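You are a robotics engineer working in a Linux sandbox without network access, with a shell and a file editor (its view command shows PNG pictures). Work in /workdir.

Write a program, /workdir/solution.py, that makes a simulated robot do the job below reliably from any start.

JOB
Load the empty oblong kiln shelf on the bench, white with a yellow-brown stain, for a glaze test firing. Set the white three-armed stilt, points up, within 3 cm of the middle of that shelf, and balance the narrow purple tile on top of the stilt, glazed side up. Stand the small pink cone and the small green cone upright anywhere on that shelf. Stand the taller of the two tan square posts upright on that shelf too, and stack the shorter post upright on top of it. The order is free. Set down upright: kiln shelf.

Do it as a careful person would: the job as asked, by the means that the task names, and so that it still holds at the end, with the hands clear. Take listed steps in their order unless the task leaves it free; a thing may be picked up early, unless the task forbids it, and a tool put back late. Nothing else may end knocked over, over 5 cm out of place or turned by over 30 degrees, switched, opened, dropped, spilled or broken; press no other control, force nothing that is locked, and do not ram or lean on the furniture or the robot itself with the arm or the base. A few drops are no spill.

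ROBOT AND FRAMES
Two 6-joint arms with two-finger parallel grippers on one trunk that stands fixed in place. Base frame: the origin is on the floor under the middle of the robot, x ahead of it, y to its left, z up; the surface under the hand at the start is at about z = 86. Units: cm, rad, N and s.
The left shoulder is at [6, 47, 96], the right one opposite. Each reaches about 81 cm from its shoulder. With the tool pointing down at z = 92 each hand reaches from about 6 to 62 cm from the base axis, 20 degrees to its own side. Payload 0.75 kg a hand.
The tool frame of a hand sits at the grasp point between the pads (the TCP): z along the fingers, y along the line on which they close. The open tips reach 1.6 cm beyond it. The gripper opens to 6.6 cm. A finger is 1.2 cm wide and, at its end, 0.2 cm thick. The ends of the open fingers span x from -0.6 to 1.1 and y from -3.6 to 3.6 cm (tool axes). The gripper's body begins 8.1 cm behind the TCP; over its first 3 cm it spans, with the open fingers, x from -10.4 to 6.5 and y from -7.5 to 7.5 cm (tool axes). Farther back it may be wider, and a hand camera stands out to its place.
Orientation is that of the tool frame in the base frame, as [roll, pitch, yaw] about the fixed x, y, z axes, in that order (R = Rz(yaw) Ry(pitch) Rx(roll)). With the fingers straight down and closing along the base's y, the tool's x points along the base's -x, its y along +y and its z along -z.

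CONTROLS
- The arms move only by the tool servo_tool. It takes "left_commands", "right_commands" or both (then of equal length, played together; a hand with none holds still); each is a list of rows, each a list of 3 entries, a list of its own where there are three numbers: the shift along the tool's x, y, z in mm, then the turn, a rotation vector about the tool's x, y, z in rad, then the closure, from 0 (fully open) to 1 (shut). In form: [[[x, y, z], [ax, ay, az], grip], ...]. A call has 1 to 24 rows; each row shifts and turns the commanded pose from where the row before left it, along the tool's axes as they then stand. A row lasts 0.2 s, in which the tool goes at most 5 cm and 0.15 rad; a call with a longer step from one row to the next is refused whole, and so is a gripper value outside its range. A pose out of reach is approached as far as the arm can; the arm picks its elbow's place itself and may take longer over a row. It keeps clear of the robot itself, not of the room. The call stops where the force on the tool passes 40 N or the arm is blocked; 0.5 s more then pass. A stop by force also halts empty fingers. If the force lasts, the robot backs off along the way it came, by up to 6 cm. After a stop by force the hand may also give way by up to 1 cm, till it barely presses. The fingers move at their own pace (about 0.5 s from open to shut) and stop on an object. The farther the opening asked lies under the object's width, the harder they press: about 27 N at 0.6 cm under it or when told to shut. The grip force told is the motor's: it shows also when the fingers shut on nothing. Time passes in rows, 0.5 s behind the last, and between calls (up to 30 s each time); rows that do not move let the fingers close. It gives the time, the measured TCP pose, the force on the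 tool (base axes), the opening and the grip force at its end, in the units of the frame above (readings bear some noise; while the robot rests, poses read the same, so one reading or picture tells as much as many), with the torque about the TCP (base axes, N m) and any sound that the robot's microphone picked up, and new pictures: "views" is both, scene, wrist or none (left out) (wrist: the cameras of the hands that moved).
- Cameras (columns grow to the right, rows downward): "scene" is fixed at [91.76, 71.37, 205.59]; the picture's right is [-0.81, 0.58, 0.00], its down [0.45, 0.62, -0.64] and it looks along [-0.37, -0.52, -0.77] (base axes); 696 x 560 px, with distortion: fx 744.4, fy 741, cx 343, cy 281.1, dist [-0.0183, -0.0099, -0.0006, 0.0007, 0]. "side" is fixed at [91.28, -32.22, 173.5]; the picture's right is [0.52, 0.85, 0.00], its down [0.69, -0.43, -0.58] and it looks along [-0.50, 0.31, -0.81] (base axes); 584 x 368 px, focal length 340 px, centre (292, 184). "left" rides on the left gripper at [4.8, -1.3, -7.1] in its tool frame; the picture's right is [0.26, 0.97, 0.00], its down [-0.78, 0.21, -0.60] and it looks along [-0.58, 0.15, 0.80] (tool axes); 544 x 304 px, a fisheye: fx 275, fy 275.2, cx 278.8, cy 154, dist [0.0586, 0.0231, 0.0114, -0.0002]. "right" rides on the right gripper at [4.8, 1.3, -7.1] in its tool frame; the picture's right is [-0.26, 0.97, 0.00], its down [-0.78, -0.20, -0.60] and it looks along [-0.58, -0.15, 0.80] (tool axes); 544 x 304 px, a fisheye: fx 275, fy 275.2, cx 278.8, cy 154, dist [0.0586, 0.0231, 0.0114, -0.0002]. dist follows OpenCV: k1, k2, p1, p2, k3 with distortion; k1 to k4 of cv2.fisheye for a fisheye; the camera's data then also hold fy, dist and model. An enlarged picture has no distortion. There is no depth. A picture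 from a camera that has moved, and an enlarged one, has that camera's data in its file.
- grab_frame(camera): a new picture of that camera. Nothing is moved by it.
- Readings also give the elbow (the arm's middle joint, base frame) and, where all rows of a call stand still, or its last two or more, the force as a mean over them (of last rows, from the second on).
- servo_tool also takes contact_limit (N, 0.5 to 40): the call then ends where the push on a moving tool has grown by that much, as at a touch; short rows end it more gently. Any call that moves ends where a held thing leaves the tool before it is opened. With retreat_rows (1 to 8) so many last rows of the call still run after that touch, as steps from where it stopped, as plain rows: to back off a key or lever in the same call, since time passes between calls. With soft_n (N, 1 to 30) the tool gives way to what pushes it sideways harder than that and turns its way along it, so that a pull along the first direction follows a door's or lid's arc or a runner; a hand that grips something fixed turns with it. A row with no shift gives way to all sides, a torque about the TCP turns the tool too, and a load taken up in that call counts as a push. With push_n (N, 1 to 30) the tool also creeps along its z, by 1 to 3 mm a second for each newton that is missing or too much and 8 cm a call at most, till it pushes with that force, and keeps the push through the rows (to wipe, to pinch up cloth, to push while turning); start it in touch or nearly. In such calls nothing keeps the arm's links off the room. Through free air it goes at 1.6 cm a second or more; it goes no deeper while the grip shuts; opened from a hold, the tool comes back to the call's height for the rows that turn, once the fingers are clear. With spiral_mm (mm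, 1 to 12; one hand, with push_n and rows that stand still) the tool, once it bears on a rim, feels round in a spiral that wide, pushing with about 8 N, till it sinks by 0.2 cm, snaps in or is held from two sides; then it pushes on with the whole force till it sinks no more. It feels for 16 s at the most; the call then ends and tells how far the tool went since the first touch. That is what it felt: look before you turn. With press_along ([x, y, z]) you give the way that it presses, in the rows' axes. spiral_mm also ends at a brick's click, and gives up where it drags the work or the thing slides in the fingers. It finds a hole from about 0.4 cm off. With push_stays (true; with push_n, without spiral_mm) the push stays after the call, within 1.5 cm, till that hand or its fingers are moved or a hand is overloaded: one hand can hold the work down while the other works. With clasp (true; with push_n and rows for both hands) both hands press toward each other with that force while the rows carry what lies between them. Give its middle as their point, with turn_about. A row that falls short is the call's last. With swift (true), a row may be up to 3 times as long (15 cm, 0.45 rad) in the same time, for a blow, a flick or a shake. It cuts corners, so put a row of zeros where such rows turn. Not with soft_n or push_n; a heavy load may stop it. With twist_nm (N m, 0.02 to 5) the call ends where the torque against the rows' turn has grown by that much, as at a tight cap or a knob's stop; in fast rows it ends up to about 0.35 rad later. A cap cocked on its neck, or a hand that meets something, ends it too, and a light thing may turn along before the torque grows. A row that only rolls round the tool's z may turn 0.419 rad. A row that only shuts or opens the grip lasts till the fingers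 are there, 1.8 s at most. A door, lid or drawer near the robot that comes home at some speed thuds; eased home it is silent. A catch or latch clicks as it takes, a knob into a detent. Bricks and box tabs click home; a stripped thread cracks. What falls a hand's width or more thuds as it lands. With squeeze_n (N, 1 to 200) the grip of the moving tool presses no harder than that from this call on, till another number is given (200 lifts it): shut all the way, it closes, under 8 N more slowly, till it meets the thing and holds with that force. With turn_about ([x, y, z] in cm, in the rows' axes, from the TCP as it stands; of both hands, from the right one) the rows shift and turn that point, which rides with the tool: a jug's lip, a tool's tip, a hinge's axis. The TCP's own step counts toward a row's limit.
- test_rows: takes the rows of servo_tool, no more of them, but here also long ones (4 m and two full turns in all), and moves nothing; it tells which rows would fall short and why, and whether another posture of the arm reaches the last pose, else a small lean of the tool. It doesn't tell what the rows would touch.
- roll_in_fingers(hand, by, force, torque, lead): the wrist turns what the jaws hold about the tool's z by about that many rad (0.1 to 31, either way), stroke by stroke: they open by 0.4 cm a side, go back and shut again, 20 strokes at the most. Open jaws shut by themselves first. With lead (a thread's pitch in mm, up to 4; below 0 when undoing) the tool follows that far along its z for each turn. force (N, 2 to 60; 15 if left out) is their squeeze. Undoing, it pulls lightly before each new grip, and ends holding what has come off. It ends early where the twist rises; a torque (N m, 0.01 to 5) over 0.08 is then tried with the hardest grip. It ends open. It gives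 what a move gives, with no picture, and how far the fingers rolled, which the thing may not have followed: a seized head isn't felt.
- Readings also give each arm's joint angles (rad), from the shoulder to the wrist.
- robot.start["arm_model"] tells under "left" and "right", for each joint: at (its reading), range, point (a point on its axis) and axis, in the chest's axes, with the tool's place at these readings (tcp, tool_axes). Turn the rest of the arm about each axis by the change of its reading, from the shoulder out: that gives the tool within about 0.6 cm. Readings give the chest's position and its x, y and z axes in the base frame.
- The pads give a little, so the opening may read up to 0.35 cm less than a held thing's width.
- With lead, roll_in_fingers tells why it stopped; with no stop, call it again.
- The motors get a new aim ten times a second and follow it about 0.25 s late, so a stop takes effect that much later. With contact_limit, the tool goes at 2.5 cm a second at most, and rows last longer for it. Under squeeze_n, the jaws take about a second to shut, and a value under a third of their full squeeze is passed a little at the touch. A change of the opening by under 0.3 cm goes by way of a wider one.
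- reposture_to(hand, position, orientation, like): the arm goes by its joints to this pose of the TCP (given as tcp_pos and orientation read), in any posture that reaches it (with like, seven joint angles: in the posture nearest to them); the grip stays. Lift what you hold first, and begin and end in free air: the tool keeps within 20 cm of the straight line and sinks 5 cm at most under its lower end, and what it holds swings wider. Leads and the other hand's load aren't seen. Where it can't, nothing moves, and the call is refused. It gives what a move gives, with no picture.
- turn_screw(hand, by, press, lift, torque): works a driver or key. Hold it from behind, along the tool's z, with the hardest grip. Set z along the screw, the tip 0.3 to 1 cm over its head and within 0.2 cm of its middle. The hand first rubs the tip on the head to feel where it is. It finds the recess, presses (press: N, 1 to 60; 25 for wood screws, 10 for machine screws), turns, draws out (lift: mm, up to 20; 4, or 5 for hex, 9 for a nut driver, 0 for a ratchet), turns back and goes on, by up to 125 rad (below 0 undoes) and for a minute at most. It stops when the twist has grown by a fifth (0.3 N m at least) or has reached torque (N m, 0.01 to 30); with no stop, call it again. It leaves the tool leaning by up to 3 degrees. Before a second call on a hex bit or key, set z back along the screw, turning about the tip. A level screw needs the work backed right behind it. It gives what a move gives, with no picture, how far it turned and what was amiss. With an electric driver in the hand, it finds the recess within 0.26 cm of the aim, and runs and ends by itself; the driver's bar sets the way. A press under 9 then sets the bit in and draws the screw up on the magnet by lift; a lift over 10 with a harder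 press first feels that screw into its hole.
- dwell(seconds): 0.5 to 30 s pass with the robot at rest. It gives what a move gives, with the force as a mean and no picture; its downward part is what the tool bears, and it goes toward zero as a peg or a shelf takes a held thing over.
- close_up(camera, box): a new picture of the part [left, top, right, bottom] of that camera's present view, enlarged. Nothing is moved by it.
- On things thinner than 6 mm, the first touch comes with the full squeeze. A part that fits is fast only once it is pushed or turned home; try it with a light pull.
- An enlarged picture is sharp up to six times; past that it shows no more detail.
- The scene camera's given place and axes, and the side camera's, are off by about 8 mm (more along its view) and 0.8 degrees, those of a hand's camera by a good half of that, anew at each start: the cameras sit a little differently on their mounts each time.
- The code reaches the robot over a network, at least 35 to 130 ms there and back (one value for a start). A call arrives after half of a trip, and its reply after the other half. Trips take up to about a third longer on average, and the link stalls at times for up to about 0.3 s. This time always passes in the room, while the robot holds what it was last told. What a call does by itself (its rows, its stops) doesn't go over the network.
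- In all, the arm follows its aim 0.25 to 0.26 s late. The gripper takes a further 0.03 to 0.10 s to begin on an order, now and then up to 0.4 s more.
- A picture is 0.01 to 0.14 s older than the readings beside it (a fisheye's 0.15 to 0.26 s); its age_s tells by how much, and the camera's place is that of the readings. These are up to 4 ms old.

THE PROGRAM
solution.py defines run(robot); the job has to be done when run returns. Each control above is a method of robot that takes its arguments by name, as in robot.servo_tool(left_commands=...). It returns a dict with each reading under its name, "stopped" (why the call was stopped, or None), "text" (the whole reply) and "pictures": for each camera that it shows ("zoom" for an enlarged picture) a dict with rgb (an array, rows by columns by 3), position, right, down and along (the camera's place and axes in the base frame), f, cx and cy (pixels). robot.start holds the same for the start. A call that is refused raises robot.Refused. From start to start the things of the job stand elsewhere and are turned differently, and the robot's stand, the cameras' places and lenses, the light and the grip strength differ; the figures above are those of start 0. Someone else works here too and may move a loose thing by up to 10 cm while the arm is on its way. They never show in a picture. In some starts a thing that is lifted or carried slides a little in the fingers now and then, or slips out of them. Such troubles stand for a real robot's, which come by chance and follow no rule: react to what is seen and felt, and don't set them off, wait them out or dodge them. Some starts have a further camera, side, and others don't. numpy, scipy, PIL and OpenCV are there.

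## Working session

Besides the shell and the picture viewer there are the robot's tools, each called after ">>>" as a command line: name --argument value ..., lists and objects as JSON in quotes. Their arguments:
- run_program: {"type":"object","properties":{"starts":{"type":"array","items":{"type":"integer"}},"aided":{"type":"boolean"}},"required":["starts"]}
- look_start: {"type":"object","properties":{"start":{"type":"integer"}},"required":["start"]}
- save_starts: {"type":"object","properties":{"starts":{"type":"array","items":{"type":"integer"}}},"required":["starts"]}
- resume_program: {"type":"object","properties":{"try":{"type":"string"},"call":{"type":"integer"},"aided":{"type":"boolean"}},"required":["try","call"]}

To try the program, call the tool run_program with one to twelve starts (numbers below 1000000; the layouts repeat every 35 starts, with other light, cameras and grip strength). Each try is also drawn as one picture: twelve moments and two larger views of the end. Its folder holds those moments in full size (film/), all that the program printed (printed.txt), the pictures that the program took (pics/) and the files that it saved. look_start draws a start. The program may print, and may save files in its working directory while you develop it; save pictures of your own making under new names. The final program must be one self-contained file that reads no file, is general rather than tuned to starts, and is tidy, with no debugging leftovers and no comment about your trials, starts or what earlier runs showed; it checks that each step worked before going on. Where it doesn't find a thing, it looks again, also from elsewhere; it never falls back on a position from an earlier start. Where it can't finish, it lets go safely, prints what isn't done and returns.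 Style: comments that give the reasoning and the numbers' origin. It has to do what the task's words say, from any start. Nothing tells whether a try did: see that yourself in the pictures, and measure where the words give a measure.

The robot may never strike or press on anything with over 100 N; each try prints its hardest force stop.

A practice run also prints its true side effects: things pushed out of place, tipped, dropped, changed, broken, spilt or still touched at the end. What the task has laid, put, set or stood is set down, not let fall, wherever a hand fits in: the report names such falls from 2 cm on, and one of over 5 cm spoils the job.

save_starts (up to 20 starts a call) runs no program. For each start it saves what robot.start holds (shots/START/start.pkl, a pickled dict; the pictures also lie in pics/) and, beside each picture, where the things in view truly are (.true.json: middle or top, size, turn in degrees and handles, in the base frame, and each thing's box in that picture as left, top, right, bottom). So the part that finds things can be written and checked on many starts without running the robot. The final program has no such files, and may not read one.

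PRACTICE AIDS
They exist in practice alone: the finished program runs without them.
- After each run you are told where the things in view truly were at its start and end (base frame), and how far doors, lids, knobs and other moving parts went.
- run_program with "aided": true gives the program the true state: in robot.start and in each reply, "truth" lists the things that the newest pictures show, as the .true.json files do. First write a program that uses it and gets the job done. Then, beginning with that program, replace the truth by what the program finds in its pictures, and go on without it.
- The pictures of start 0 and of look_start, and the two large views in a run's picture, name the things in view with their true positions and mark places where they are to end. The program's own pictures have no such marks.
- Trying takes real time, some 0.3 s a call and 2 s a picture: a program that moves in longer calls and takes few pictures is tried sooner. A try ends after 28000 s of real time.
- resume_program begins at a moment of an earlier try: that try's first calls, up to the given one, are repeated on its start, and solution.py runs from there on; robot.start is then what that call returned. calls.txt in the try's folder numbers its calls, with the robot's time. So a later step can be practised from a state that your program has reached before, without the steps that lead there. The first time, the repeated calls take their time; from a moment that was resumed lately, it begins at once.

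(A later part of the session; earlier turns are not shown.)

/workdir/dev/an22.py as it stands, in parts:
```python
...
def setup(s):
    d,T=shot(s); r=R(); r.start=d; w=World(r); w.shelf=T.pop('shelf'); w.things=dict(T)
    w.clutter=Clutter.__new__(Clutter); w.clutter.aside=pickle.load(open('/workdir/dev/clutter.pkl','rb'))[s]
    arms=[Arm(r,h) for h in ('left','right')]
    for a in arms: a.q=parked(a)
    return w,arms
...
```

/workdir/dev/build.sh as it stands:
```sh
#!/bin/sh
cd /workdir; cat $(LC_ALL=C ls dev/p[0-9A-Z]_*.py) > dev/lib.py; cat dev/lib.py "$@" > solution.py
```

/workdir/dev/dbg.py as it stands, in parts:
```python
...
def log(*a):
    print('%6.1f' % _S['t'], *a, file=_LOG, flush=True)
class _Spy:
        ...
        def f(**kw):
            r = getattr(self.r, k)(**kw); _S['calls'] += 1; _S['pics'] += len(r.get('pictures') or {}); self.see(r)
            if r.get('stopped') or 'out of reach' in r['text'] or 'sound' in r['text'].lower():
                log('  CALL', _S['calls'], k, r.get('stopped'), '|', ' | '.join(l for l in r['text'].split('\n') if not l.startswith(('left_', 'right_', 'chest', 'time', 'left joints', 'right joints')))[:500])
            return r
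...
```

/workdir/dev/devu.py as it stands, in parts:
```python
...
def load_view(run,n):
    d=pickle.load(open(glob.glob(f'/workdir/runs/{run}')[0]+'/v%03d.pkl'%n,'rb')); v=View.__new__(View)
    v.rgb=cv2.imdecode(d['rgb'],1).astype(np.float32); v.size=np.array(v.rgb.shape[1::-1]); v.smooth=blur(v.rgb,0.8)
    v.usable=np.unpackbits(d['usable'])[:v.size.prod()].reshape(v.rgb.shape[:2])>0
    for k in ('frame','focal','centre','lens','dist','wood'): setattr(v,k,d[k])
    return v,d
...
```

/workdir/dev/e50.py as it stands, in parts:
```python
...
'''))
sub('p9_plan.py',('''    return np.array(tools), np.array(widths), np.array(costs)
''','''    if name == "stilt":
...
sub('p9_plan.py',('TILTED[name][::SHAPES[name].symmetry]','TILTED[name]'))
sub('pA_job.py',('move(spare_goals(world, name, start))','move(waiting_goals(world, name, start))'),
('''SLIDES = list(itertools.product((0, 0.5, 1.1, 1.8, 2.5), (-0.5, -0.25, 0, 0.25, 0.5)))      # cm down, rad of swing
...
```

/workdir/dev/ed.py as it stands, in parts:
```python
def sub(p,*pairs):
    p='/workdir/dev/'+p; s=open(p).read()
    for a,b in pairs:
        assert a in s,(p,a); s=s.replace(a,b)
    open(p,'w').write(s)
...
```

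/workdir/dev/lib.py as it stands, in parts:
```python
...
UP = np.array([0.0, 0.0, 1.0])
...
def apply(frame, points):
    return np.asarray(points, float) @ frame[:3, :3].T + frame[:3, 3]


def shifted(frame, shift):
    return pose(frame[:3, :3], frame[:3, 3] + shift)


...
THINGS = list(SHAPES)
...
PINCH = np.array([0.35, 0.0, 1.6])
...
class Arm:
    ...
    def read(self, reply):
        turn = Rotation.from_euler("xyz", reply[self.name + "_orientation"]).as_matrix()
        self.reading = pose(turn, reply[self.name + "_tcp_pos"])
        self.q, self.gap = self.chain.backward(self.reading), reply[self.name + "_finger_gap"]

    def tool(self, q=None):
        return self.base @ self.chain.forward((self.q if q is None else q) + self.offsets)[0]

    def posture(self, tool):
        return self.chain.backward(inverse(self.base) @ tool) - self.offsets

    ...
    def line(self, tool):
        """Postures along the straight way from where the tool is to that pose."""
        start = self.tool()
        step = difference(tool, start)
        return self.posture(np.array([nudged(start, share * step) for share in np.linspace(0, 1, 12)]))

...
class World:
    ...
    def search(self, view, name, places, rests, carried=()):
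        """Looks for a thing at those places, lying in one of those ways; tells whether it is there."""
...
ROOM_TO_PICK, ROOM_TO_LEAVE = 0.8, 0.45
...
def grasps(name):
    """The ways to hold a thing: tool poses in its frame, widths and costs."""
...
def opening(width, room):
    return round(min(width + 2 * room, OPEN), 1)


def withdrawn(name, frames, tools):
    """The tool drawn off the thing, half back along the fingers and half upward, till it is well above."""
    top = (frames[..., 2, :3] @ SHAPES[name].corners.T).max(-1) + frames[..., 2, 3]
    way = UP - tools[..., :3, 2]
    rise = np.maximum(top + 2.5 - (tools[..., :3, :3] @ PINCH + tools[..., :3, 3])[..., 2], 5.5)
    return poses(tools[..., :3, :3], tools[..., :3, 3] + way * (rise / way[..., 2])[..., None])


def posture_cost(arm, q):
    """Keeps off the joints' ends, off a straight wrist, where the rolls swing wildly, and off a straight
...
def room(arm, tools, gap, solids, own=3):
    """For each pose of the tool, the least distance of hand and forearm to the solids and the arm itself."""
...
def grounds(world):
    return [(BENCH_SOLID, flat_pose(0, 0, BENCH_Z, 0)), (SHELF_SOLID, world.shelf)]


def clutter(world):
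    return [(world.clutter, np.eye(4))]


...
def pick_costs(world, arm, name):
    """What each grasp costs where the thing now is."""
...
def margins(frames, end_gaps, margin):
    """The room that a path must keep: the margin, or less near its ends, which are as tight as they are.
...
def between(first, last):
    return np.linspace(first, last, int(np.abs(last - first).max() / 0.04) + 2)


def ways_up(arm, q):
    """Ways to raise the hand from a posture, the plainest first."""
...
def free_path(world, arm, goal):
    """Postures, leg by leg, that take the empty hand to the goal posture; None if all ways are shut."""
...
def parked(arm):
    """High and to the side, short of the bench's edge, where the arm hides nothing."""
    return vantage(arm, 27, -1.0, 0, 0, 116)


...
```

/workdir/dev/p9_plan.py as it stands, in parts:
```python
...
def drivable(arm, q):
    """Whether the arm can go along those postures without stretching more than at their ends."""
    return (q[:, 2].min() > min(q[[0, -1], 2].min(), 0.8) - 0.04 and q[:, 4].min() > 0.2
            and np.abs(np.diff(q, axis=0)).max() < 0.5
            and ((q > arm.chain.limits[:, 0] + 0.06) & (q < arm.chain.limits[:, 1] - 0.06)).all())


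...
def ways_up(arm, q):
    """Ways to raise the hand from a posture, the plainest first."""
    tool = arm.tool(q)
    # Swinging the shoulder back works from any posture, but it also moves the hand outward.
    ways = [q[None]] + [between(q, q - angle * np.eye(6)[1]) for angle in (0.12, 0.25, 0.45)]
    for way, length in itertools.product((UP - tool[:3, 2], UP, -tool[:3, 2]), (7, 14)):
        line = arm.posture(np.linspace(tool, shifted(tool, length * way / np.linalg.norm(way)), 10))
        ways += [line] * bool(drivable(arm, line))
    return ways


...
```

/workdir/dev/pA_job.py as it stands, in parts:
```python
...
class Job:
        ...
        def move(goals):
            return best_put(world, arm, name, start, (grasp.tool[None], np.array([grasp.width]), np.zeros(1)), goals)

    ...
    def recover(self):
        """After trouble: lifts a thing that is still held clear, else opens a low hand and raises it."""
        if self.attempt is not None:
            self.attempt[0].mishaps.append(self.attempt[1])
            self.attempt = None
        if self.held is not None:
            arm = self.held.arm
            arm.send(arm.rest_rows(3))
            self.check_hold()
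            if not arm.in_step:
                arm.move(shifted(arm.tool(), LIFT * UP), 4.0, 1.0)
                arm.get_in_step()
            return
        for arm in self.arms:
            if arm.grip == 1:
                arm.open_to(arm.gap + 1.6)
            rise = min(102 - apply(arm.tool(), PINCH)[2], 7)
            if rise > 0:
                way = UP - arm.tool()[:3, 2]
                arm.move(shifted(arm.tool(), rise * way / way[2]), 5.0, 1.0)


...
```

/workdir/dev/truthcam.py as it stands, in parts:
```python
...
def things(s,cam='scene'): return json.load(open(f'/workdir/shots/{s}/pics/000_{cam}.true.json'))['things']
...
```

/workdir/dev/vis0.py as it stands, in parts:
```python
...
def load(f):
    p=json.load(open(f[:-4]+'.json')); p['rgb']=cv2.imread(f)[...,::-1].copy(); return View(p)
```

```bash
cd /workdir; cat dev/p8_world.py; python - <<'E'
import pickle, numpy as np
np.set_printoptions(precision=2,suppress=True,linewidth=200)
J=pickle.load(open('runs/033_start5440/joints.pkl','rb'))
for j in J:
    if 112<j['t']<176: print('%.1f'%j['t'],j['arm'],'q',j['q'],'goal',j['goal'],'aim',j['aim'],j['n'])
E
```

```text
# ---------------------------------------------------------------------------
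# What is known of the bench
# ---------------------------------------------------------------------------

SUPPORT = {"tile": "stilt", "short post": "tall post"}
# The stilt's points are 4.85 cm apart, too far for the 1.9 cm tile, which therefore lies across the
# hub between them: square to one arm and 0.55 cm toward it, which leaves 0.6 cm to the nearest points.
SEATS = {"tile": np.array([flat_pose(0, 0, ARM_TOP + 0.12, k * 120 * DEG) @ flat_pose(0.55, 0, 0, np.pi / 2)
                           for k in range(3)]),
         "short post": flat_pose(0, 0, SHAPES["tall post"].height, 0)[None]}
# A right fit scores 0.75 to 1, or down to 0.4 in poor light, and a fit to anything else rarely above 0.55.
GONE, STILL_THERE, FOUND = 0.35, 0.55, 0.68


class World:
    """The poses of the shelf and the things, kept up to date from the cameras."""

    def __init__(self, robot):
        self.robot = robot
        self.shelf = self.scene_frame = self.wood_map = self.coat_map = self.clutter = None
        # A lost thing keeps its last pose, so that the arms still keep clear of that place.
        self.things, self.lost = {}, set()

    def knows(self, name):
        return name in self.things and name not in self.lost

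    def solids(self, *without):
        return [(SHAPES[name], frame) for name, frame in self.things.items() if name not in without]

    def on_shelf(self, points, margin=0.0):
        return (np.abs(apply(inverse(self.shelf), points)[..., :2]) < SHELF_HALF - margin).all(-1)

    def ground(self, points):
        """The height of the shelf or the bench under the points."""
        return np.where(self.on_shelf(points), SHELF_Z, BENCH_Z)

    def at_rest(self, name, frame):
        """How a thing that is free in about that pose will stand or lie on what is under it."""
        rest = nearest_rest(name, frame)
        x, y, _ = middle = apply(frame, SHAPES[name].core.mean(0) * (rest is not UPRIGHT))
        z = self.ground(middle)
        if self.knows(SUPPORT.get(name)):
            seat = (self.things[SUPPORT[name]] @ SEATS[name][0])[:3, 3]
            z = seat[2] if np.linalg.norm((middle - seat)[:2]) < 2 and middle[2] > seat[2] - 0.7 else z
        return flat_pose(x, y, z, yaw_of(frame @ inverse(rest))) @ rest

    def places(self, name, middle, radius=13):
        """Points round the middle at which the thing could stand; it may have been moved by 10 cm."""
        x, y = np.round(middle[:2])
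        grid = plane_grid(max(x - radius, 18), x + radius, y - radius, y + radius, BENCH_Z, 0.5).reshape(-1, 3)
        grid[:, 2] = self.ground(grid)
        if self.knows(SUPPORT.get(name)):
            x, y, z = (self.things[SUPPORT[name]] @ SEATS[name][0])[:3, 3]
            grid = np.vstack([grid, plane_grid(x - 2.5, x + 2.6, y - 2.5, y + 2.6, z, 0.5).reshape(-1, 3)])
        return grid[np.linalg.norm(grid[:, :2] - middle[:2], axis=1) < radius]

    def set_tone(self, view):
        """Sets the wood's tone in this view, from the wood and the shelf's coat that it shows."""
        wood = self.wood_map.points[::10, ::10][self.wood_map.known[::10, ::10]]
        coat = apply(self.shelf, self.coat_map.points[::10, ::10].reshape(-1, 3))
        points = np.vstack([wood, coat])
        pixels = view.project(points)
        values = tones(sample(view.smooth, pixels[None])[0])
        values[len(wood):] -= [0.34, -0.125, -0.16]
        away = np.linalg.norm(points - view.frame[:3, 3], axis=1)
        seen = view.shows(pixels, view.usable & ~self.covered(view))
        seen &= (points - view.frame[:3, 3]) @ view.frame[:3, 2] > 2
        near = seen & (away < away[seen].min(initial=1e3) + 30)
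        view.wood = np.median(values[near], 0) if near.any() else tones(np.median(view.rgb, (0, 1)))

    def scene(self, middle=None, radius=14):
        """The scene camera's picture, or its close-up round a point; None if that is out of view."""
        if middle is None:
            view = View(self.robot.grab_frame(camera="scene")["pictures"]["scene"])
        else:
            whole = View(self.robot.start["pictures"]["scene"])
            whole.frame = self.scene_frame
            centre, half = whole.project(middle), int(radius * whole.pixels_per_cm(middle))
            if not whole.shows(centre):
                return None
            corner = np.clip(centre - half, 0, whole.size - 2 * half).astype(int)
            reply = self.robot.close_up(camera="scene", box=[*corner.tolist(), *(corner + 2 * half).tolist()])
            view = View(reply["pictures"]["zoom"])
        view.frame = self.scene_frame
        self.set_tone(view)
        return view

    def sharp_scene(self):
        """The scene camera's whole view at three times its plain sharpness."""
        whole = View(self.robot.grab_frame(camera="scene")["pictures"]["scene"])
        size = (whole.size * 0.345).astype(int)
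        corners = [((whole.size - size) * share).astype(int) for share in itertools.product((0, 0.5, 1), repeat=2)]
        return stitch(whole, [View(self.robot.close_up(
            camera="scene", box=[*corner.tolist(), *(corner + size).tolist()])["pictures"]["zoom"])
            for corner in corners])

    def place_shelf(self, view, hints):
        """Fits the shelf and levels the view; if it is not found there, from other cameras' rough poses of it."""
        given, best = view.frame, (0.4, None, None)
        for rough in itertools.chain([find_shelf(view)], hints):
            if rough is not None:
                view.frame = given
                shelf, share = fit_shelf(view, rough, level=True)
                best = max(best, (share, shelf, view.frame), key=lambda each: each[0])
            # With one end amiss, five sixths of the border still fit.
            if best[0] > 0.85:
                break
        if best[1] is None:
            raise Trouble("the shelf is not in sight")
        _, self.shelf, view.frame = best

    def map_bench(self, hints):
        """Finds the shelf and the things, and maps the markings of bench and shelf."""
        view = self.sharp_scene()
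        self.place_shelf(view, hints)
        self.scene_frame, view.wood = view.frame, wood_tone(view)
        self.search_everywhere(view)
        free = view.usable & ~self.covered(view)
        bench, wood = free & ~grow(silhouette(view, SHAPES["shelf"], self.shelf), 4), bare_wood(view)
        # Nothing else lies on the shelf, on the things, or before the bench's edge at x = 23.5.
        clear = view.shows(view.project(Clutter.GRID), view.usable & (wood | ~bench))
        self.clutter = Clutter(clear | self.on_shelf(Clutter.GRID, -1) | (Clutter.GRID[..., 0] < 27))
        self.wood_map = PlaneMap(view, np.eye(4), (24, 100, -80, 80), BENCH_Z, bench & wood)
        self.coat_map = PlaneMap(view, self.shelf, (-23.8, 23.8, -11.7, 11.7), SHELF_HEIGHT, free)

    def covered(self, view):
        mask = np.zeros(view.usable.shape, np.uint8)
        for shape, frame in self.solids():
            silhouette(view, shape, frame, mask)
        return grow(mask, 4)

    def look(self, arm, held=None):
        """A view from the hand. Where the maps tell its place, that corrects the arm's calibration."""
        view = arm.picture()
        believed, usable = view.frame, view.usable
        if held is not None:
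            view.usable = usable & ~grow(silhouette(view, SHAPES[held.name], arm.tool() @ inverse(held.grasp.tool)), 8)
        surfaces = [(self.wood_map, np.eye(4), lambda v: v.usable & ~self.covered(v)
                     & ~grow(silhouette(v, SHAPES["shelf"], self.shelf), 4)),
                    (self.coat_map, self.shelf, lambda v: v.usable & ~self.covered(v))]
        # Before the first sighting the camera may be 5 cm and 7 degrees off, later hardly at all.
        for share in ([1, 0.6, 0.4, 0.2][min(len(arm.sightings), 3)], 0.7):
            covariance = locate_camera(view, surfaces, self.shelf, self.solids(),
                                       share * np.array([2, 2, 1, 0.05, 0.05, 0.05]))
            if covariance is not None:
                break
        if covariance is not None and arm.mount is not None:
            # The camera's uncertain turn also shifts the tool, which lies some way before it.
            tool = view.frame @ inverse(arm.mount)
            lever = np.eye(6)
            lever[:3, 3:] = np.cross(np.eye(3), tool[:3, 3] - view.frame[:3, 3]).T
            covariance = lever @ covariance @ lever.T
            # The calibration is good to about 0.1 cm; a vaguer sighting, as of the plain coat alone, would spoil it.
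            if np.trace(covariance[:3, :3]) < 0.12 ** 2:
                arm.calibrate(tool, covariance)
                believed = arm.tool() @ arm.mount
        view.frame = believed
        self.set_tone(view)
        view.usable = usable
        return view

    def note(self, name, frame):
        self.things[name] = frame
        self.lost.discard(name)

    def fit(self, view, name, frame, others):
        """Fits a thing that rests about there; the stilt also turned over, where its points would have room."""
        fit = best_fit(view, name, frame, others)
        over = fit.frame @ STILT_OVER
        if name == "stilt" and apply(over, SHAPES[name].corners)[:, 2].min() > self.ground(over[:3, 3]) - 0.4:
            fit = better(fit, [best_fit(view, name, over, others)], 0.0)
        return fit

    def search(self, view, name, places, rests, carried=()):
        """Looks for a thing at those places, lying in one of those ways; tells whether it is there."""
        others = self.solids(name, *self.lost) + list(carried)
        fits = []
        for rest in rests:
            fits += [fit_thing(view, name, guess, others) for guess in guesses(view, name, rest, places, 5)]
            if any(fit.quality > 0.9 and fit.share > 0.7 for fit in fits):
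                break
        for fit in sorted((fit for fit in fits if fit.share > 0.4), key=lambda fit: -fit.quality)[:2]:
            fit = self.fit(view, name, fit.frame, others)
            middle = apply(fit.frame, SHAPES[name].core).mean(0)
            taken = any(shape.distance(apply(inverse(other), middle)) < 0.2 for shape, other in others)
            if fit.quality > FOUND and fit.share > 0.4 and not taken:
                self.note(name, self.foot_first(name, fit.frame))
                return True
        return False

    def foot_first(self, name, frame):
        """A post's ends look alike. One that has fallen over has its foot at the end where it stood."""
        if "post" not in name or name not in self.things or not fallen(frame):
            return frame
        reverse = frame @ pose(rot([np.pi, 0, 0]), SHAPES[name].height * UP)
        return min(frame, reverse, key=lambda each: np.linalg.norm((each - self.things[name])[:2, 3]))

    def search_everywhere(self, view):
        """For what is missing: first in the strip before the shelves, and the tall things first, which
        may hide others."""
        for anywhere, name in itertools.product((False, True), ("tall post", "short post", *THINGS[:4])):
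            if not self.knows(name):
                places = self.places(name, np.array([40, 0]), 75)
                self.search(view, name, places[anywhere | (places[:, 0] < 52) & (places[:, 2] == BENCH_Z)], [UPRIGHT])

    def refresh(self, view, name, finest=0.0, carried=()):
        """Checks a thing, and looks round for it if it is not in its place. Tells whether it was seen.

        Its pose is corrected, unless by less than `finest` cm, which a distant camera can't judge.
        """
        known, others = self.things[name], self.solids(name, *self.lost) + list(carried)
        fit, settled = self.fit(view, name, known, others), self.at_rest(name, known)
        if displacement(name, settled, known) > 0.05:
            fit = better(fit, [self.fit(view, name, settled, others)], 0.0)
        # On few edges a fit can drift. It must be no worse than before, and clearly better if most is hidden.
        fit = better(judge(view, name, known, others), [fit], 0.15 if fit.share < 0.5 else -0.04)
        if fit.share > 0.3 and fit.quality > (STILL_THERE if self.knows(name) else FOUND):
            self.note(name, fit.frame if displacement(name, fit.frame, known) >= finest else known)
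            return True
        if fit.share <= 0.3 and self.knows(name):
            return False
        # The sliver that shows of a half hidden thing is no proof that it has gone.
        if fit.quality < GONE and fit.share > 0.45:
            self.lost.add(name)
        return self.search(view, name, self.places(name, known[:3, 3]), [UPRIGHT] + FALLEN[name], carried)

    def loaded(self, name):
        """Whether this thing carries the one that belongs on it."""
        return any(self.knows(load) and np.linalg.norm((self.things[load] - self.things[name])[:2, 3]) < 2.5
                   and (self.things[load] - self.things[name])[2, 3] > 0.6
                   for load in SUPPORT if SUPPORT[load] == name)

    def done(self, name):
        """Whether a thing stands where the job wants it."""
        if not self.knows(name) or self.things[name][2, 2] < np.cos(5 * DEG):
            return False
        place = self.things[name][:3, 3]
        if name in SUPPORT:
            support = SUPPORT[name]
            return (self.done(support) and self.loaded(support)
                    and np.linalg.norm((place - self.things[support][:3, 3])[:2]) < 1.2)
        if name == "stilt":
            # The middle of its outline is 0.6 cm off its hub, and that too must be within the 3 cm.
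            return np.linalg.norm((place - self.shelf[:3, 3])[:2]) < 2.2
        return self.on_shelf(place, 2.2) and abs(place[2] - SHELF_Z) < 0.5

    def survey(self):
        """Checks everything with the scene camera, close up where the plain picture leaves a doubt."""
        view = self.scene()
        self.follow_shelf(view)
        for name in sorted(self.things, key=lambda name: -self.things[name][2, 3]):
            known = self.things[name]
            fit = fit_thing(view, name, known, self.solids(name, *self.lost))
            sure = fit.quality > 0.8 and displacement(name, fit.frame, known) < 0.6
            if not (self.knows(name) and (sure or self.loaded(name) and self.done(name))):
                near = self.scene(known[:3, 3] + 2 * UP)
                if near is not None:
                    self.refresh(near, name, 0.4)
        self.search_everywhere(view)

    def follow_shelf(self, view):
        """If the shelf has been pushed, moves it, and what is on it, to its new place."""
        frame, share = fit_shelf(view, self.shelf, self.solids())
        rough = find_shelf(view) if share < 0.5 else None
        if rough is not None:
            # The search knows no difference between the shelf's two ends; the map does.
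            flipped = abs(wrap(yaw_of(rough) - yaw_of(self.shelf))) > np.pi / 2
            frame, share = fit_shelf(view, rough @ flat_pose(0, 0, 0, np.pi * flipped), self.solids())
        if share >= 0.5 and displacement("shelf", frame, self.shelf) > 0.5:
            for name, thing in list(self.things.items()):
                if self.on_shelf(thing[:3, 3]):
                    self.things[name] = frame @ inverse(self.shelf) @ thing
            self.shelf = frame


def displacement(name, frame, other):
    """The farthest that any corner of the thing lies from its place in the other pose."""
    corners = SHAPES[name].corners
    return np.linalg.norm(apply(frame, corners) - apply(other, corners), axis=1).max()


112.9 left q [ 0.68  0.6   1.44  0.52  1.74 -2.54] goal [ 0.69  0.6   1.44  0.52  1.74 -2.54] aim [ 0.68  0.6   1.44  0.52  1.74 -2.54] 6
114.3 left q [ 0.69  0.61  1.45  0.52  1.73 -2.55] goal [ 0.69  0.61  1.44  0.52  1.73 -2.55] aim [ 0.68  0.6   1.45  0.52  1.73 -2.55] 1
115.5 left q [ 0.69  0.61  1.44  0.51  1.73 -2.55] goal [ 0.69  0.61  1.44  0.52  1.73 -2.55] aim [ 0.68  0.57  1.43  0.52  1.74 -2.54] 1
119.9 left q [ 0.66  0.6   1.27  0.52  1.9  -2.48] goal [ 0.66  0.6   1.26  0.52  1.91 -2.48] aim [ 0.65  0.56  1.25  0.53  1.92 -2.48] 10
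127.1 left q [ 0.62  0.67  0.92  0.58  2.16 -2.35] goal [ 0.62  0.67  0.92  0.58  2.17 -2.35] aim [ 0.62  0.66  0.91  0.58  2.16 -2.35] 13
129.2 left q [ 0.61  0.72  0.78  0.61  2.16 -2.29] goal [ 0.62  0.71  0.78  0.61  2.24 -2.3 ] aim [ 0.61  0.71  0.77  0.61  2.16 -2.3 ] 5
130.4 left q [ 0.61  0.71  0.79  0.61  2.16 -2.29] goal [ 0.62  0.71  0.78  0.61  2.24 -2.3 ] aim [ 0.61  0.66  0.79  0.61  2.16 -2.3 ] 1
131.6 left q [ 0.61  0.71  0.78  0.61  2.16 -2.3 ] goal [ 0.62  0.71  0.78  0.61  2.24 -2.3 ] aim [ 0.61  0.66  0.78  0.61  2.16 -2.31] 1
132.8 left q [ 0.61  0.71  0.78  0.61  2.16 -2.3 ] goal [ 0.62  0.71  0.78  0.61  2.24 -2.3 ] aim [ 0.61  0.66  0.79  0.61  2.16 -2.3 ] 1
134.1 left q [ 0.61  0.71  0.77  0.61  2.16 -2.29] goal [ 0.61  0.71  0.78  0.61  2.17 -2.3 ] aim [ 0.61  0.67  0.77  0.61  2.16 -2.3 ] 1
135.6 left q [ 0.61  0.73  0.73  0.62  2.16 -2.28] goal [ 0.61  0.72  0.74  0.62  2.18 -2.28] aim [ 0.61  0.71  0.73  0.63  2.16 -2.28] 2
137.0 left q [ 0.61  0.74  0.71  0.63  2.15 -2.26] goal [ 0.61  0.74  0.69  0.63  2.19 -2.26] aim [ 0.61  0.74  0.68  0.64  2.16 -2.26] 2
138.7 left q [ 0.61  0.76  0.66  0.64  2.16 -2.24] goal [ 0.61  0.76  0.65  0.64  2.18 -2.24] aim [ 0.61  0.76  0.64  0.65  2.16 -2.24] 3
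140.2 left q [ 0.61  0.79  0.62  0.65  2.16 -2.22] goal [ 0.61  0.78  0.61  0.65  2.18 -2.22] aim [ 0.61  0.78  0.62  0.66  2.16 -2.22] 2
141.9 left q [ 0.61  0.82  0.63  0.67  2.15 -2.19] goal [ 0.61  0.82  0.54  0.67  2.21 -2.19] aim [ 0.6   0.82  0.62  0.68  2.16 -2.18] 3
143.1 left q [ 0.61  0.82  0.62  0.67  2.16 -2.18] goal [ 0.61  0.82  0.54  0.67  2.21 -2.19] aim [ 0.6   0.77  0.62  0.68  2.16 -2.18] 1
144.3 left q [ 0.61  0.82  0.61  0.68  2.16 -2.18] goal [ 0.61  0.82  0.54  0.67  2.21 -2.19] aim [ 0.6   0.77  0.62  0.68  2.16 -2.19] 1
145.5 left q [ 0.61  0.82  0.61  0.68  2.16 -2.19] goal [ 0.61  0.82  0.54  0.67  2.21 -2.19] aim [ 0.6   0.77  0.62  0.67  2.16 -2.19] 1
146.7 left q [ 0.6   0.82  0.62  0.68  2.16 -2.18] goal [ 0.61  0.82  0.6   0.68  2.17 -2.18] aim [ 0.6   0.78  0.62  0.68  2.16 -2.18] 1
148.8 left q [ 0.6   0.95  0.62  0.77  2.16 -2.05] goal [ 0.59  0.94  0.33  0.77  2.3  -2.05] aim [ 0.59  0.93  0.62  0.77  2.16 -2.05] 5
150.0 left q [ 0.59  0.94  0.62  0.77  2.16 -2.05] goal [ 0.59  0.94  0.33  0.77  2.3  -2.05] aim [ 0.59  0.89  0.62  0.77  2.16 -2.05] 1
151.2 left q [ 0.59  0.93  0.62  0.77  2.16 -2.05] goal [ 0.59  0.94  0.33  0.77  2.3  -2.05] aim [ 0.59  0.89  0.62  0.77  2.16 -2.05] 1
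152.4 left q [ 0.59  0.93  0.63  0.77  2.16 -2.05] goal [ 0.59  0.94  0.33  0.77  2.3  -2.05] aim [ 0.59  0.93  0.62  0.77  2.16 -2.04] 1
153.6 left q [ 0.59  0.93  0.63  0.77  2.15 -2.05] goal [ 0.59  0.93  0.63  0.77  2.16 -2.04] aim [ 0.59  0.93  0.62  0.77  2.16 -2.04] 1
156.9 left q [ 0.56  1.06  0.63  0.95  2.16 -1.78] goal [ 0.56  1.06  0.2   0.95  2.39 -1.78] aim [ 0.56  1.01  0.62  0.96  2.16 -1.78] 11
158.1 left q [ 0.56  1.06  0.63  0.95  2.16 -1.78] goal [ 0.56  1.06  0.2   0.95  2.39 -1.78] aim [ 0.56  1.01  0.62  0.96  2.16 -1.77] 1
159.3 left q [ 0.56  1.06  0.63  0.95  2.16 -1.78] goal [ 0.56  1.06  0.2   0.95  2.39 -1.78] aim [ 0.56  1.01  0.62  0.96  2.16 -1.78] 1
160.6 left q [ 0.56  1.06  0.62  0.95  2.16 -1.77] goal [ 0.56  1.06  0.2   0.95  2.39 -1.78] aim [ 0.56  1.01  0.62  0.96  2.16 -1.78] 1
161.8 left q [ 0.56  1.05  0.62  0.96  2.16 -1.76] goal [ 0.56  1.06  0.62  0.96  2.16 -1.77] aim [ 0.56  1.01  0.62  0.96  2.16 -1.77] 1
165.7 left q [ 0.56  0.41  1.06  0.48  2.02 -0.88] goal [ 0.56  0.4   1.06  0.48  2.02 -0.87] aim [ 0.55  0.36  1.06  0.48  2.02 -0.87] 15
169.3 left q [ 0.56 -0.24  1.5   0.    1.89  0.  ] goal [ 0.56 -0.24  1.5  -0.    1.89  0.  ] aim [ 0.56 -0.27  1.5  -0.    1.89  0.  ] 15
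173.8 left q [-1.   -0.25  1.5  -0.    1.89 -0.  ] goal [-1.   -0.24  1.5  -0.    1.89  0.  ] aim [-1.   -0.27  1.48 -0.    1.89 -0.  ] 19
```

```bash
cd /workdir/dev; cat > an65.py <<'E'
from an22 import *
import lib
w,arms=setup(5440%35); v,d=load_view('033_start5440',15); w.things=dict(d['things']); w.shelf=d['shelf']; arm=arms[0]; arm.gap=3.6
print({n:f[:3,3] for n,f in w.things.items()}, arm.chain.limits)
for q in ([0.66,0.6,1.27,0.52,1.9,-2.48],[0.62,0.67,0.92,0.58,2.16,-2.35],[0.61,0.82,0.62,0.68,2.16,-2.18],[0.56,1.05,0.62,0.96,2.16,-1.76]):
    arm.q=np.array(q); goal=np.r_[q[0],parked(arm)[1:]]
    print('q',q,'pinch',apply(arm.tool(),PINCH),'free',free_path(w,arm,goal) is not None)
    solids = w.solids() + grounds(w) + clutter(w)
    outs, ins = ways_up(arm, arm.q), ways_up(arm, goal)
    print(len(outs),len(ins))
    for first in range(len(outs)):
        legs = [outs[first], between(outs[first][-1], ins[0][-1]), ins[0][::-1]]
        tools = arm.tool(np.concatenate(legs))
        g=room(arm, tools, 3.6, solids, own=10)[:,None]; need = margins(tools, g[[0, -1]], 3.0)
        lack=((need - g) / np.maximum(need, 0.5)); i=lack.argmax()
        print('  ',first,'lack %.2f'%lack.max(),'at',i,len(g),'gap',g[i],'need',need[i],'own',room(arm,tools[i:i+1],3.6,[],own=10),'ends',g[[0,-1],0],np.concatenate(legs)[i])
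E
OMP_NUM_THREADS=1 timeout 200 python an65.py
```

```text
{'tall post': array([47.83, 27.61, 86.  ]), 'short post': array([30.88, 31.06, 86.  ]), 'tile': array([31.27,  1.24, 86.  ]), 'pink cone': array([ 33.  , -11.79,  86.  ]), 'green cone': array([ 33.2 , -28.08,  86.  ]), 'stilt': array([27.69, 15.91, 86.  ])} [[-3.05  3.05]
 [-1.82  1.22]
 [ 0.03  3.11]
 [-3.05  3.05]
 [-1.83  2.2 ]
 [-3.05  3.05]]
q [0.66, 0.6, 1.27, 0.52, 1.9, -2.48] pinch [30.54 15.29 93.43] free True
6 4
   0 lack -0.33 at 0 66 gap [4.] need [3.] own [4.] ends [4. 4.] [ 0.66  0.6   1.27  0.52  1.9  -2.48]
   1 lack -0.33 at 0 70 gap [4.] need [3.] own [4.] ends [4. 4.] [ 0.66  0.6   1.27  0.52  1.9  -2.48]
   2 lack -0.33 at 0 73 gap [4.] need [3.] own [4.] ends [4. 4.] [ 0.66  0.6   1.27  0.52  1.9  -2.48]
   3 lack -0.33 at 0 78 gap [4.] need [3.] own [4.] ends [4. 4.] [ 0.66  0.6   1.27  0.52  1.9  -2.48]
   4 lack -0.27 at 19 72 gap [3.8] need [3.] own [3.8] ends [4. 4.] [ 0.63  0.51  1.06  0.48  2.09 -2.01]
   5 lack -0.33 at 0 72 gap [4.] need [3.] own [4.] ends [4. 4.] [ 0.66  0.6   1.27  0.52  1.9  -2.48]
q [0.62, 0.67, 0.92, 0.58, 2.16, -2.35] pinch [ 33.91  15.16 100.22] free False
4 4
   0 lack 0.69 at 9 62 gap [0.93] need [3.] own [0.93] ends [4. 4.] [ 0.62  0.55  1.    0.5   2.12 -2.03]
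   1 lack 0.69 at 13 66 gap [0.93] need [3.] own [0.93] ends [4. 4.] [ 0.62  0.44  1.    0.5   2.12 -2.03]
   2 lack 0.69 at 16 69 gap [0.93] need [3.] own [0.93] ends [4. 4.] [ 0.62  0.33  1.    0.5   2.12 -2.03]
   3 lack 0.69 at 21 74 gap [0.93] need [3.] own [0.93] ends [4. 4.] [ 0.62  0.16  1.    0.5   2.12 -2.03]
q [0.61, 0.82, 0.62, 0.68, 2.16, -2.18] pinch [ 37.22  11.6  100.4 ] free False
4 4
   0 lack 1.19 at 5 58 gap [-0.58] need [3.] own [-0.58] ends [4. 4.] [ 0.61  0.74  0.68  0.63  2.14 -2.02]
   1 lack 1.19 at 9 62 gap [-0.58] need [3.] own [-0.58] ends [4. 4.] [ 0.61  0.63  0.68  0.63  2.14 -2.02]
   2 lack 1.19 at 12 65 gap [-0.58] need [3.] own [-0.58] ends [4. 4.] [ 0.61  0.51  0.68  0.63  2.14 -2.02]
   3 lack 1.19 at 17 70 gap [-0.58] need [3.] own [-0.58] ends [4. 4.] [ 0.61  0.33  0.68  0.63  2.14 -2.02]
q [0.56, 1.05, 0.62, 0.96, 2.16, -1.76] pinch [37.18 10.3  93.44] free True
4 4
   0 lack -0.07 at 0 48 gap [3.21] need [3.] own [4.] ends [3.21 4.  ] [ 0.56  1.05  0.62  0.96  2.16 -1.76]
   1 lack -0.07 at 0 52 gap [3.21] need [3.] own [4.] ends [3.21 4.  ] [ 0.56  1.05  0.62  0.96  2.16 -1.76]
   2 lack -0.07 at 0 55 gap [3.21] need [3.] own [4.] ends [3.21 4.  ] [ 0.56  1.05  0.62  0.96  2.16 -1.76]
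   3 lack -0.07 at 0 60 gap [3.21] need [3.] own [4.] ends [3.21 4.  ] [ 0.56  1.05  0.62  0.96  2.16 -1.76]
```

```bash
cd /workdir/dev; cat ed.py; cat > an66.py <<'E'
# how often is there no way out of / into a feasible grasp posture?
from an22 import *
import lib
n=0; bad=dict(inn=0,out=0,out2=0,low=0); t0=time.time()
for s in map(int,sys.argv[1:]):
    w,arms=setup(s); rng=np.random.default_rng(s)
    for name in THINGS:
        for arm in arms:
            tools,widths,_=grasps(name); c=pick_costs(w,arm,name); ok=np.flatnonzero(c<12)
            if not len(ok): continue
            f=w.things[name]; q=arm.posture(withdrawn(name,f,f@tools[ok]))
            pick=set(rng.choice(ok,min(2,len(ok)),replace=False))|{ok[q[:,4].argmax()],ok[q[:,2].argmin()],ok[q[:,2].argmax()]}
            for i in pick:
                n+=1; arm.gap=opening(widths[i],ROOM_TO_PICK); arm.q=parked(arm); T=withdrawn(name,f,f@tools[i]); g=arm.posture(T); r=[]
                if free_path(w,arm,g) is None: bad['inn']+=1; r.append('in')
                arm.q=g; pk=np.r_[g[0],parked(arm)[1:]]
                if free_path(w,arm,pk) is None: bad['out']+=1; r.append('out')
                way=UP-T[:3,2]; rise=min(102-apply(T,PINCH)[2],7)
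                for part in (1,0.6,0.3):
                    g2=arm.posture(shifted(T,part*rise*way/way[2]))
                    if np.isfinite(posture_cost(arm,g2)):
                        arm.q=g2
                        if free_path(w,arm,np.r_[g2[0],pk[1:]]) is None: bad['out2']+=1; r.append('out2')
                        break
                if r: print(s,name,arm.name,'c%.1f'%c[i],r,g,flush=True)
                arm.q=parked(arm)
print(n,bad,'%.0fs'%(time.time()-t0))
E
(OMP_NUM_THREADS=1 timeout 550 python an66.py 0 1 2 3 4 5 6 7 > o1.txt &  OMP_NUM_THREADS=1 timeout 550 python an66.py 15 16 17 18 19 20 21 22 > o2.txt; wait); tail -25 o1.txt; tail -25 o2.txt
```

```text
def sub(p,*pairs):
    p='/workdir/dev/'+p; s=open(p).read()
    for a,b in pairs:
        assert a in s,(p,a); s=s.replace(a,b)
    open(p,'w').write(s)
def between(p,a,b,new):
    p='/workdir/dev/'+p; s=open(p).read(); i=s.index(a); j=len(s) if b is None else s.index(b,i+1)
    open(p,'w').write(s[:i]+new+s[j:])
0 green cone right c2.2 ['out2'] [ 0.9   0.39  1.44 -0.11  1.79  2.91]
1 tile left c3.1 ['in', 'out'] [ 1.18  0.82  0.75 -0.13  1.9   2.77]
1 tile right c3.0 ['in', 'out'] [ 1.19  0.83  0.72 -0.15  1.9   2.7 ]
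6 short post left c2.4 ['out2'] [ 0.48  0.24  1.73 -0.16  1.76  2.89]
310 {'inn': 2, 'out': 2, 'out2': 2, 'low': 0} 10s
20 pink cone right c2.6 ['out2'] [ 0.69  0.29  1.73 -0.2   1.9   2.89]
296 {'inn': 0, 'out': 0, 'out2': 1, 'low': 0} 8s
```

```bash
cd /workdir/dev; cat > e76.py <<'E'
from ed import *
sub('p9_plan.py',('''        ways += [line] * bool(drivable(arm, line))
    return ways
''','''        ways += [line] * bool(drivable(arm, line) and np.isfinite(posture_cost(arm, line[-1])))
    # With the wrist bent far down, the hand's rail can't roll past the forearm, so the wrist may unbend first.
    return ways + [np.vstack([way, between(way[-1], np.r_[way[-1, :4], 1.6, way[-1, 5]])[1:]])
                   for way in ways if way[-1, 4] > 1.75]
'''))
sub('pA_job.py',('''            rise = min(102 - apply(arm.tool(), PINCH)[2], 7)
            if rise > 0:
                way = UP - arm.tool()[:3, 2]
                arm.move(shifted(arm.tool(), rise * way / way[2]), 5.0, 1.0)
''','''            # No farther than the arm can follow, which a hand that leans inward soon stretches.
            way = UP - arm.tool()[:3, 2]
            for rise in np.arange(min(102 - apply(arm.tool(), PINCH)[2], 7), 1, -1):
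                raised = shifted(arm.tool(), rise * way / way[2])
                if np.isfinite(posture_cost(arm, arm.posture(raised))):
                    arm.move(raised, 5.0, 1.0)
                    break
'''))
E
python e76.py; cd ..; sh dev/build.sh dev/dbg.py; cd dev; OMP_NUM_THREADS=1 timeout 200 python an65.py | grep "^q"; (OMP_NUM_THREADS=1 timeout 550 python an66.py $(seq 0 17) > o1.txt &  OMP_NUM_THREADS=1 timeout 550 python an66.py $(seq 18 34) > o2.txt; wait); tail -25 o1.txt; tail -25 o2.txt
```

```text
q [0.66, 0.6, 1.27, 0.52, 1.9, -2.48] pinch [30.54 15.29 93.43] free True
q [0.62, 0.67, 0.92, 0.58, 2.16, -2.35] pinch [ 33.91  15.16 100.22] free True
q [0.61, 0.82, 0.62, 0.68, 2.16, -2.18] pinch [ 37.22  11.6  100.4 ] free True
q [0.56, 1.05, 0.62, 0.96, 2.16, -1.76] pinch [37.18 10.3  93.44] free True
671 {'inn': 0, 'out': 0, 'out2': 0, 'low': 0} 20s
650 {'inn': 0, 'out': 0, 'out2': 0, 'low': 0} 21s
```

```bash
cd /workdir/dev; cat show.py; cat an60.py; python show.py 033_start5440 11 12 13 14
```

```text
from devu import *
ims=[overlay(sys.argv[1],int(n)) for n in sys.argv[2:]]
ims=[cv2.resize(i,(480,int(480*i.shape[0]/i.shape[1])),interpolation=cv2.INTER_AREA) if len(ims)>2 else i for i in ims]
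h=max(i.shape[0] for i in ims); w=max(i.shape[1] for i in ims)
save(sheet([np.pad(i,((0,h-i.shape[0]),(0,w-i.shape[1]),(0,0))) for i in ims],min(3,len(ims))))
# in-hand refit, old against new code, on logged views: an60.py <run glob> [view numbers]
from devu import *
import lib, lib_old, re, os
def refit(L,near,far,d):
    name,frame,T=d['held']
    class A:
        gap=d['gap']
        def tool(s): return T
    job=L.Job.__new__(L.Job); job.world=L.World(None); job.world.things=d['things']; job.world.scene=lambda *a: far
    job.held=L.Plan(0,A(),name,L.Grasp(inverse(frame)@T,1),None); t=time.process_time(); job.refit_held(near); return job.in_hand(),time.process_time()-t
def desc(name,f,was):
    return 'd %.1f t %4.1f foot %.1f'%(displacement(name,f,was),np.degrees(np.arccos(min(f[2,2],1))),apply(f,SHAPES[name].corners)[:,2].min())
n=0;diff=0
for folder in sorted(glob.glob('/workdir/runs/'+sys.argv[1])):
    run=folder.split('/')[-1]; L=open(folder+'/log.txt').read().split('\n'); lv=sv=None; truth={}
    for l in L:
        m=re.search(r'TRUTH (.+?) \[(.*?)\] y(\S+) t(\S+) foot (\S+)',l)
        if m: truth[m[1]]=(m[4],m[5])
        m=re.search(r' look \w+ v(\d+)',l)
        if m: lv,sv=int(m[1]),None
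        m=re.search(r' scene v(\d+)',l)
        if m: sv=int(m[1])
        if 'in hand' in l and (len(sys.argv)<3 or str(lv) in sys.argv[2:]):
            near,d=load_view(run,lv); far=load_view(run,sv)[0] if sv else None; name,was,_=d['held']
            (a,ta),(b,tb)=refit(lib_old,near,far,d),refit(lib,near,far,d); n+=1
            if len(sys.argv)>2 or displacement(name,a,b)>0.3:
                diff+=1; print(run,lv,name,'| old',desc(name,a,was),'%.1fs'%ta,'| new',desc(name,b,was),'%.1fs'%tb,'| true',truth.get(name),flush=True)
print(n,'looks,',diff,'differ')
```

View /workdir/dev/v.png

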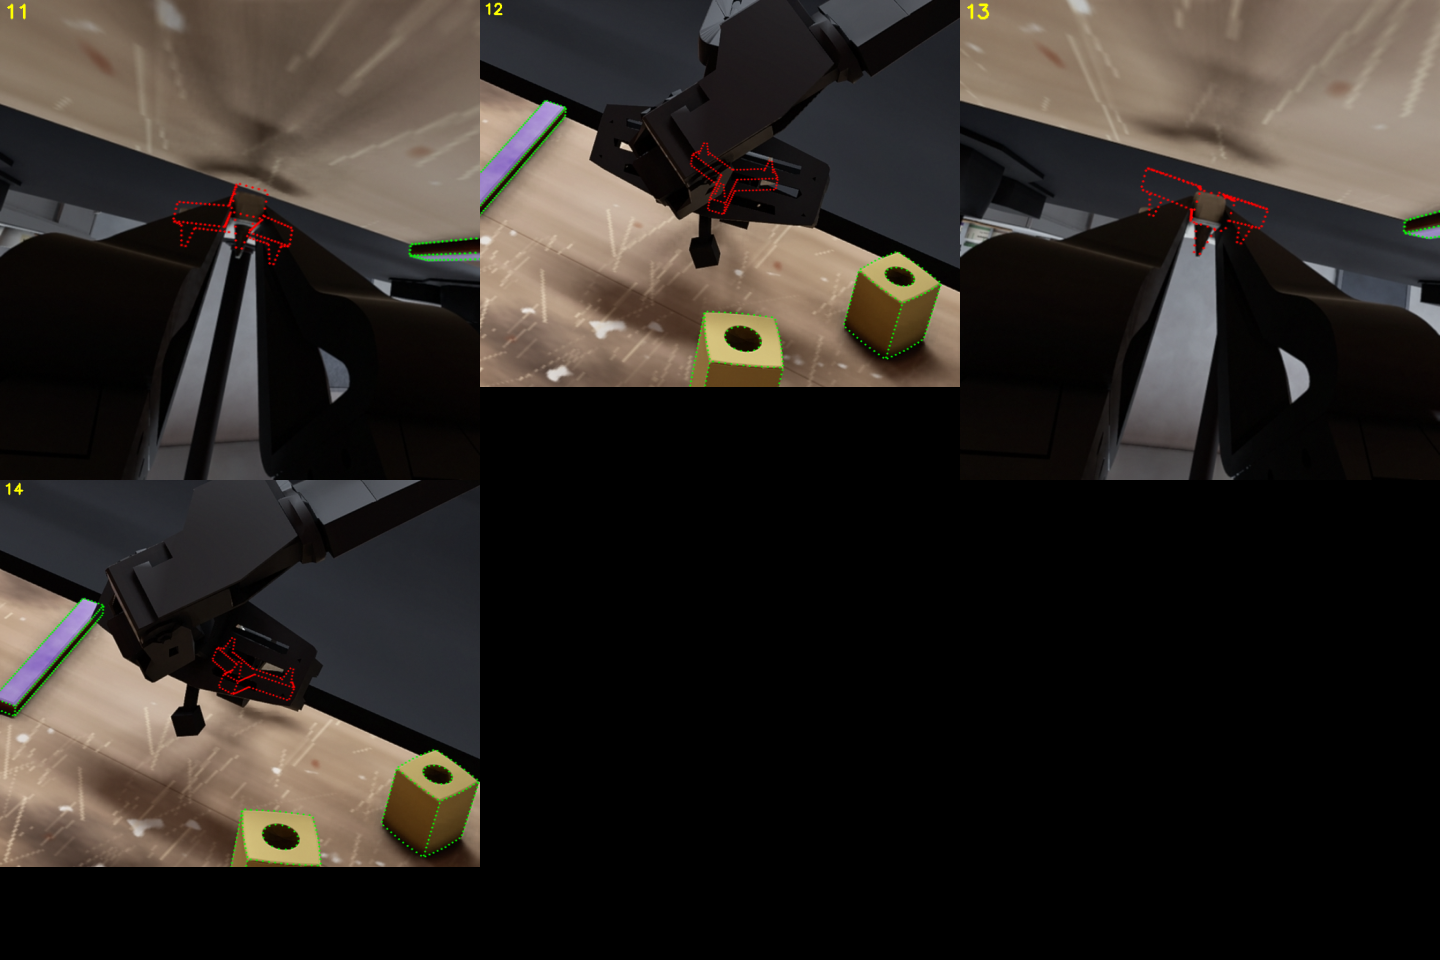

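```bash
cd /workdir/dev; cat > an67.py <<'E'
import glob,re,numpy as np
for folder in sorted(glob.glob('/workdir/runs/0[23]*_start*')):
    run=folder.split('/')[-1]
    if run[:3] in('020','021','022','024','028','031'): continue
    try: L=open(folder+'/log.txt').read().split('\n')
    except: continue
    truth={}; name=None
    for l in L:
        m=re.search(r'TRUTH (.+?) \[(.*?)\] y(\S+) t(\S+) foot (\S+)',l)
        if m: truth[m[1]]=(m[4],m[5])
        m=re.search(r'PLAN (.+?) [\d.]+ ',l)
        if m: name=m[1]
        m=re.search(r' look \w+ v(\d+)',l)
        if m: lv=m[1]
        m=re.search(r'in hand (.*?) u (.*?) n\d+ \[(.*?)\] \[(.*?)\] gap \S+ \((.*)\)',l)
        if m:
            d=np.array(m[3].split(),float); r=np.array(m[4].split(),float)
            if np.abs(r).max()>9 or np.linalg.norm(d)>1.3:
                t=re.search(r' t([\d.]+)',m[5]); t=float(t[1]) if t else 0
                tt=float(truth.get(name,(0,0))[0])
                print(run,lv,name,'|',m[1],'u',m[2],'| d%.1f r%.0f'%(np.linalg.norm(d),np.abs(r).max()),'tilt %.0f true %.0f'%(t,tt),'WRONG'*(abs(t-tt)>8))
E
python an67.py
```

```text
023_start2147 066 tall post | 0.78/0.78 0.68/0.65 u 0.21/0.79 0.18/0.63 | d2.4 r5 tilt 5 true 5 
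027_start3516 064 tall post | 0.99/0.63 0.99/0.16 u 0.29/0.74 0.08/0.22 | d2.3 r1 tilt 2 true 1 
029_start3812 076 short post | 0.96/0.79 1.00/0.85 u 0.24/0.71 0.22/0.84 | d2.1 r1 tilt 0 true 1 
029_start4034 034 tile | 0.95/0.95 0.33/0.46 u 0.84/0.39 0.19/0.49 | d0.6 r28 tilt 27 true 0 WRONG
029_start4071 018 stilt | 0.72/0.07 0.00/0.00 u 0.00/0.00 0.00/0.00 | d0.0 r86 tilt 86 true 1 WRONG
029_start4071 020 stilt | 0.78/0.07 0.79/0.90 u 0.00/0.00 0.43/0.54 | d0.3 r48 tilt 49 true 54 
029_start4182 014 stilt | 0.80/0.21 0.00/0.00 u 0.16/0.17 0.00/0.00 | d0.7 r15 tilt 16 true 15 
030_start4256 012 stilt | 0.84/0.21 0.95/0.47 u 0.54/0.16 0.41/0.38 | d0.5 r23 tilt 23 true 22 
030_start4330 057 green cone | 0.96/0.55 0.63/0.26 u 0.95/0.71 0.00/0.24 | d0.1 r21 tilt 22 true 0 WRONG
033_start5440 011 stilt | 0.00/0.00 0.71/0.29 u 0.45/0.09 0.00/0.00 | d0.9 r22 tilt 22 true 1 WRONG
```

```bash
cd /workdir; awk 'length>120' dev/lib.py
```

```text
(no output)
```

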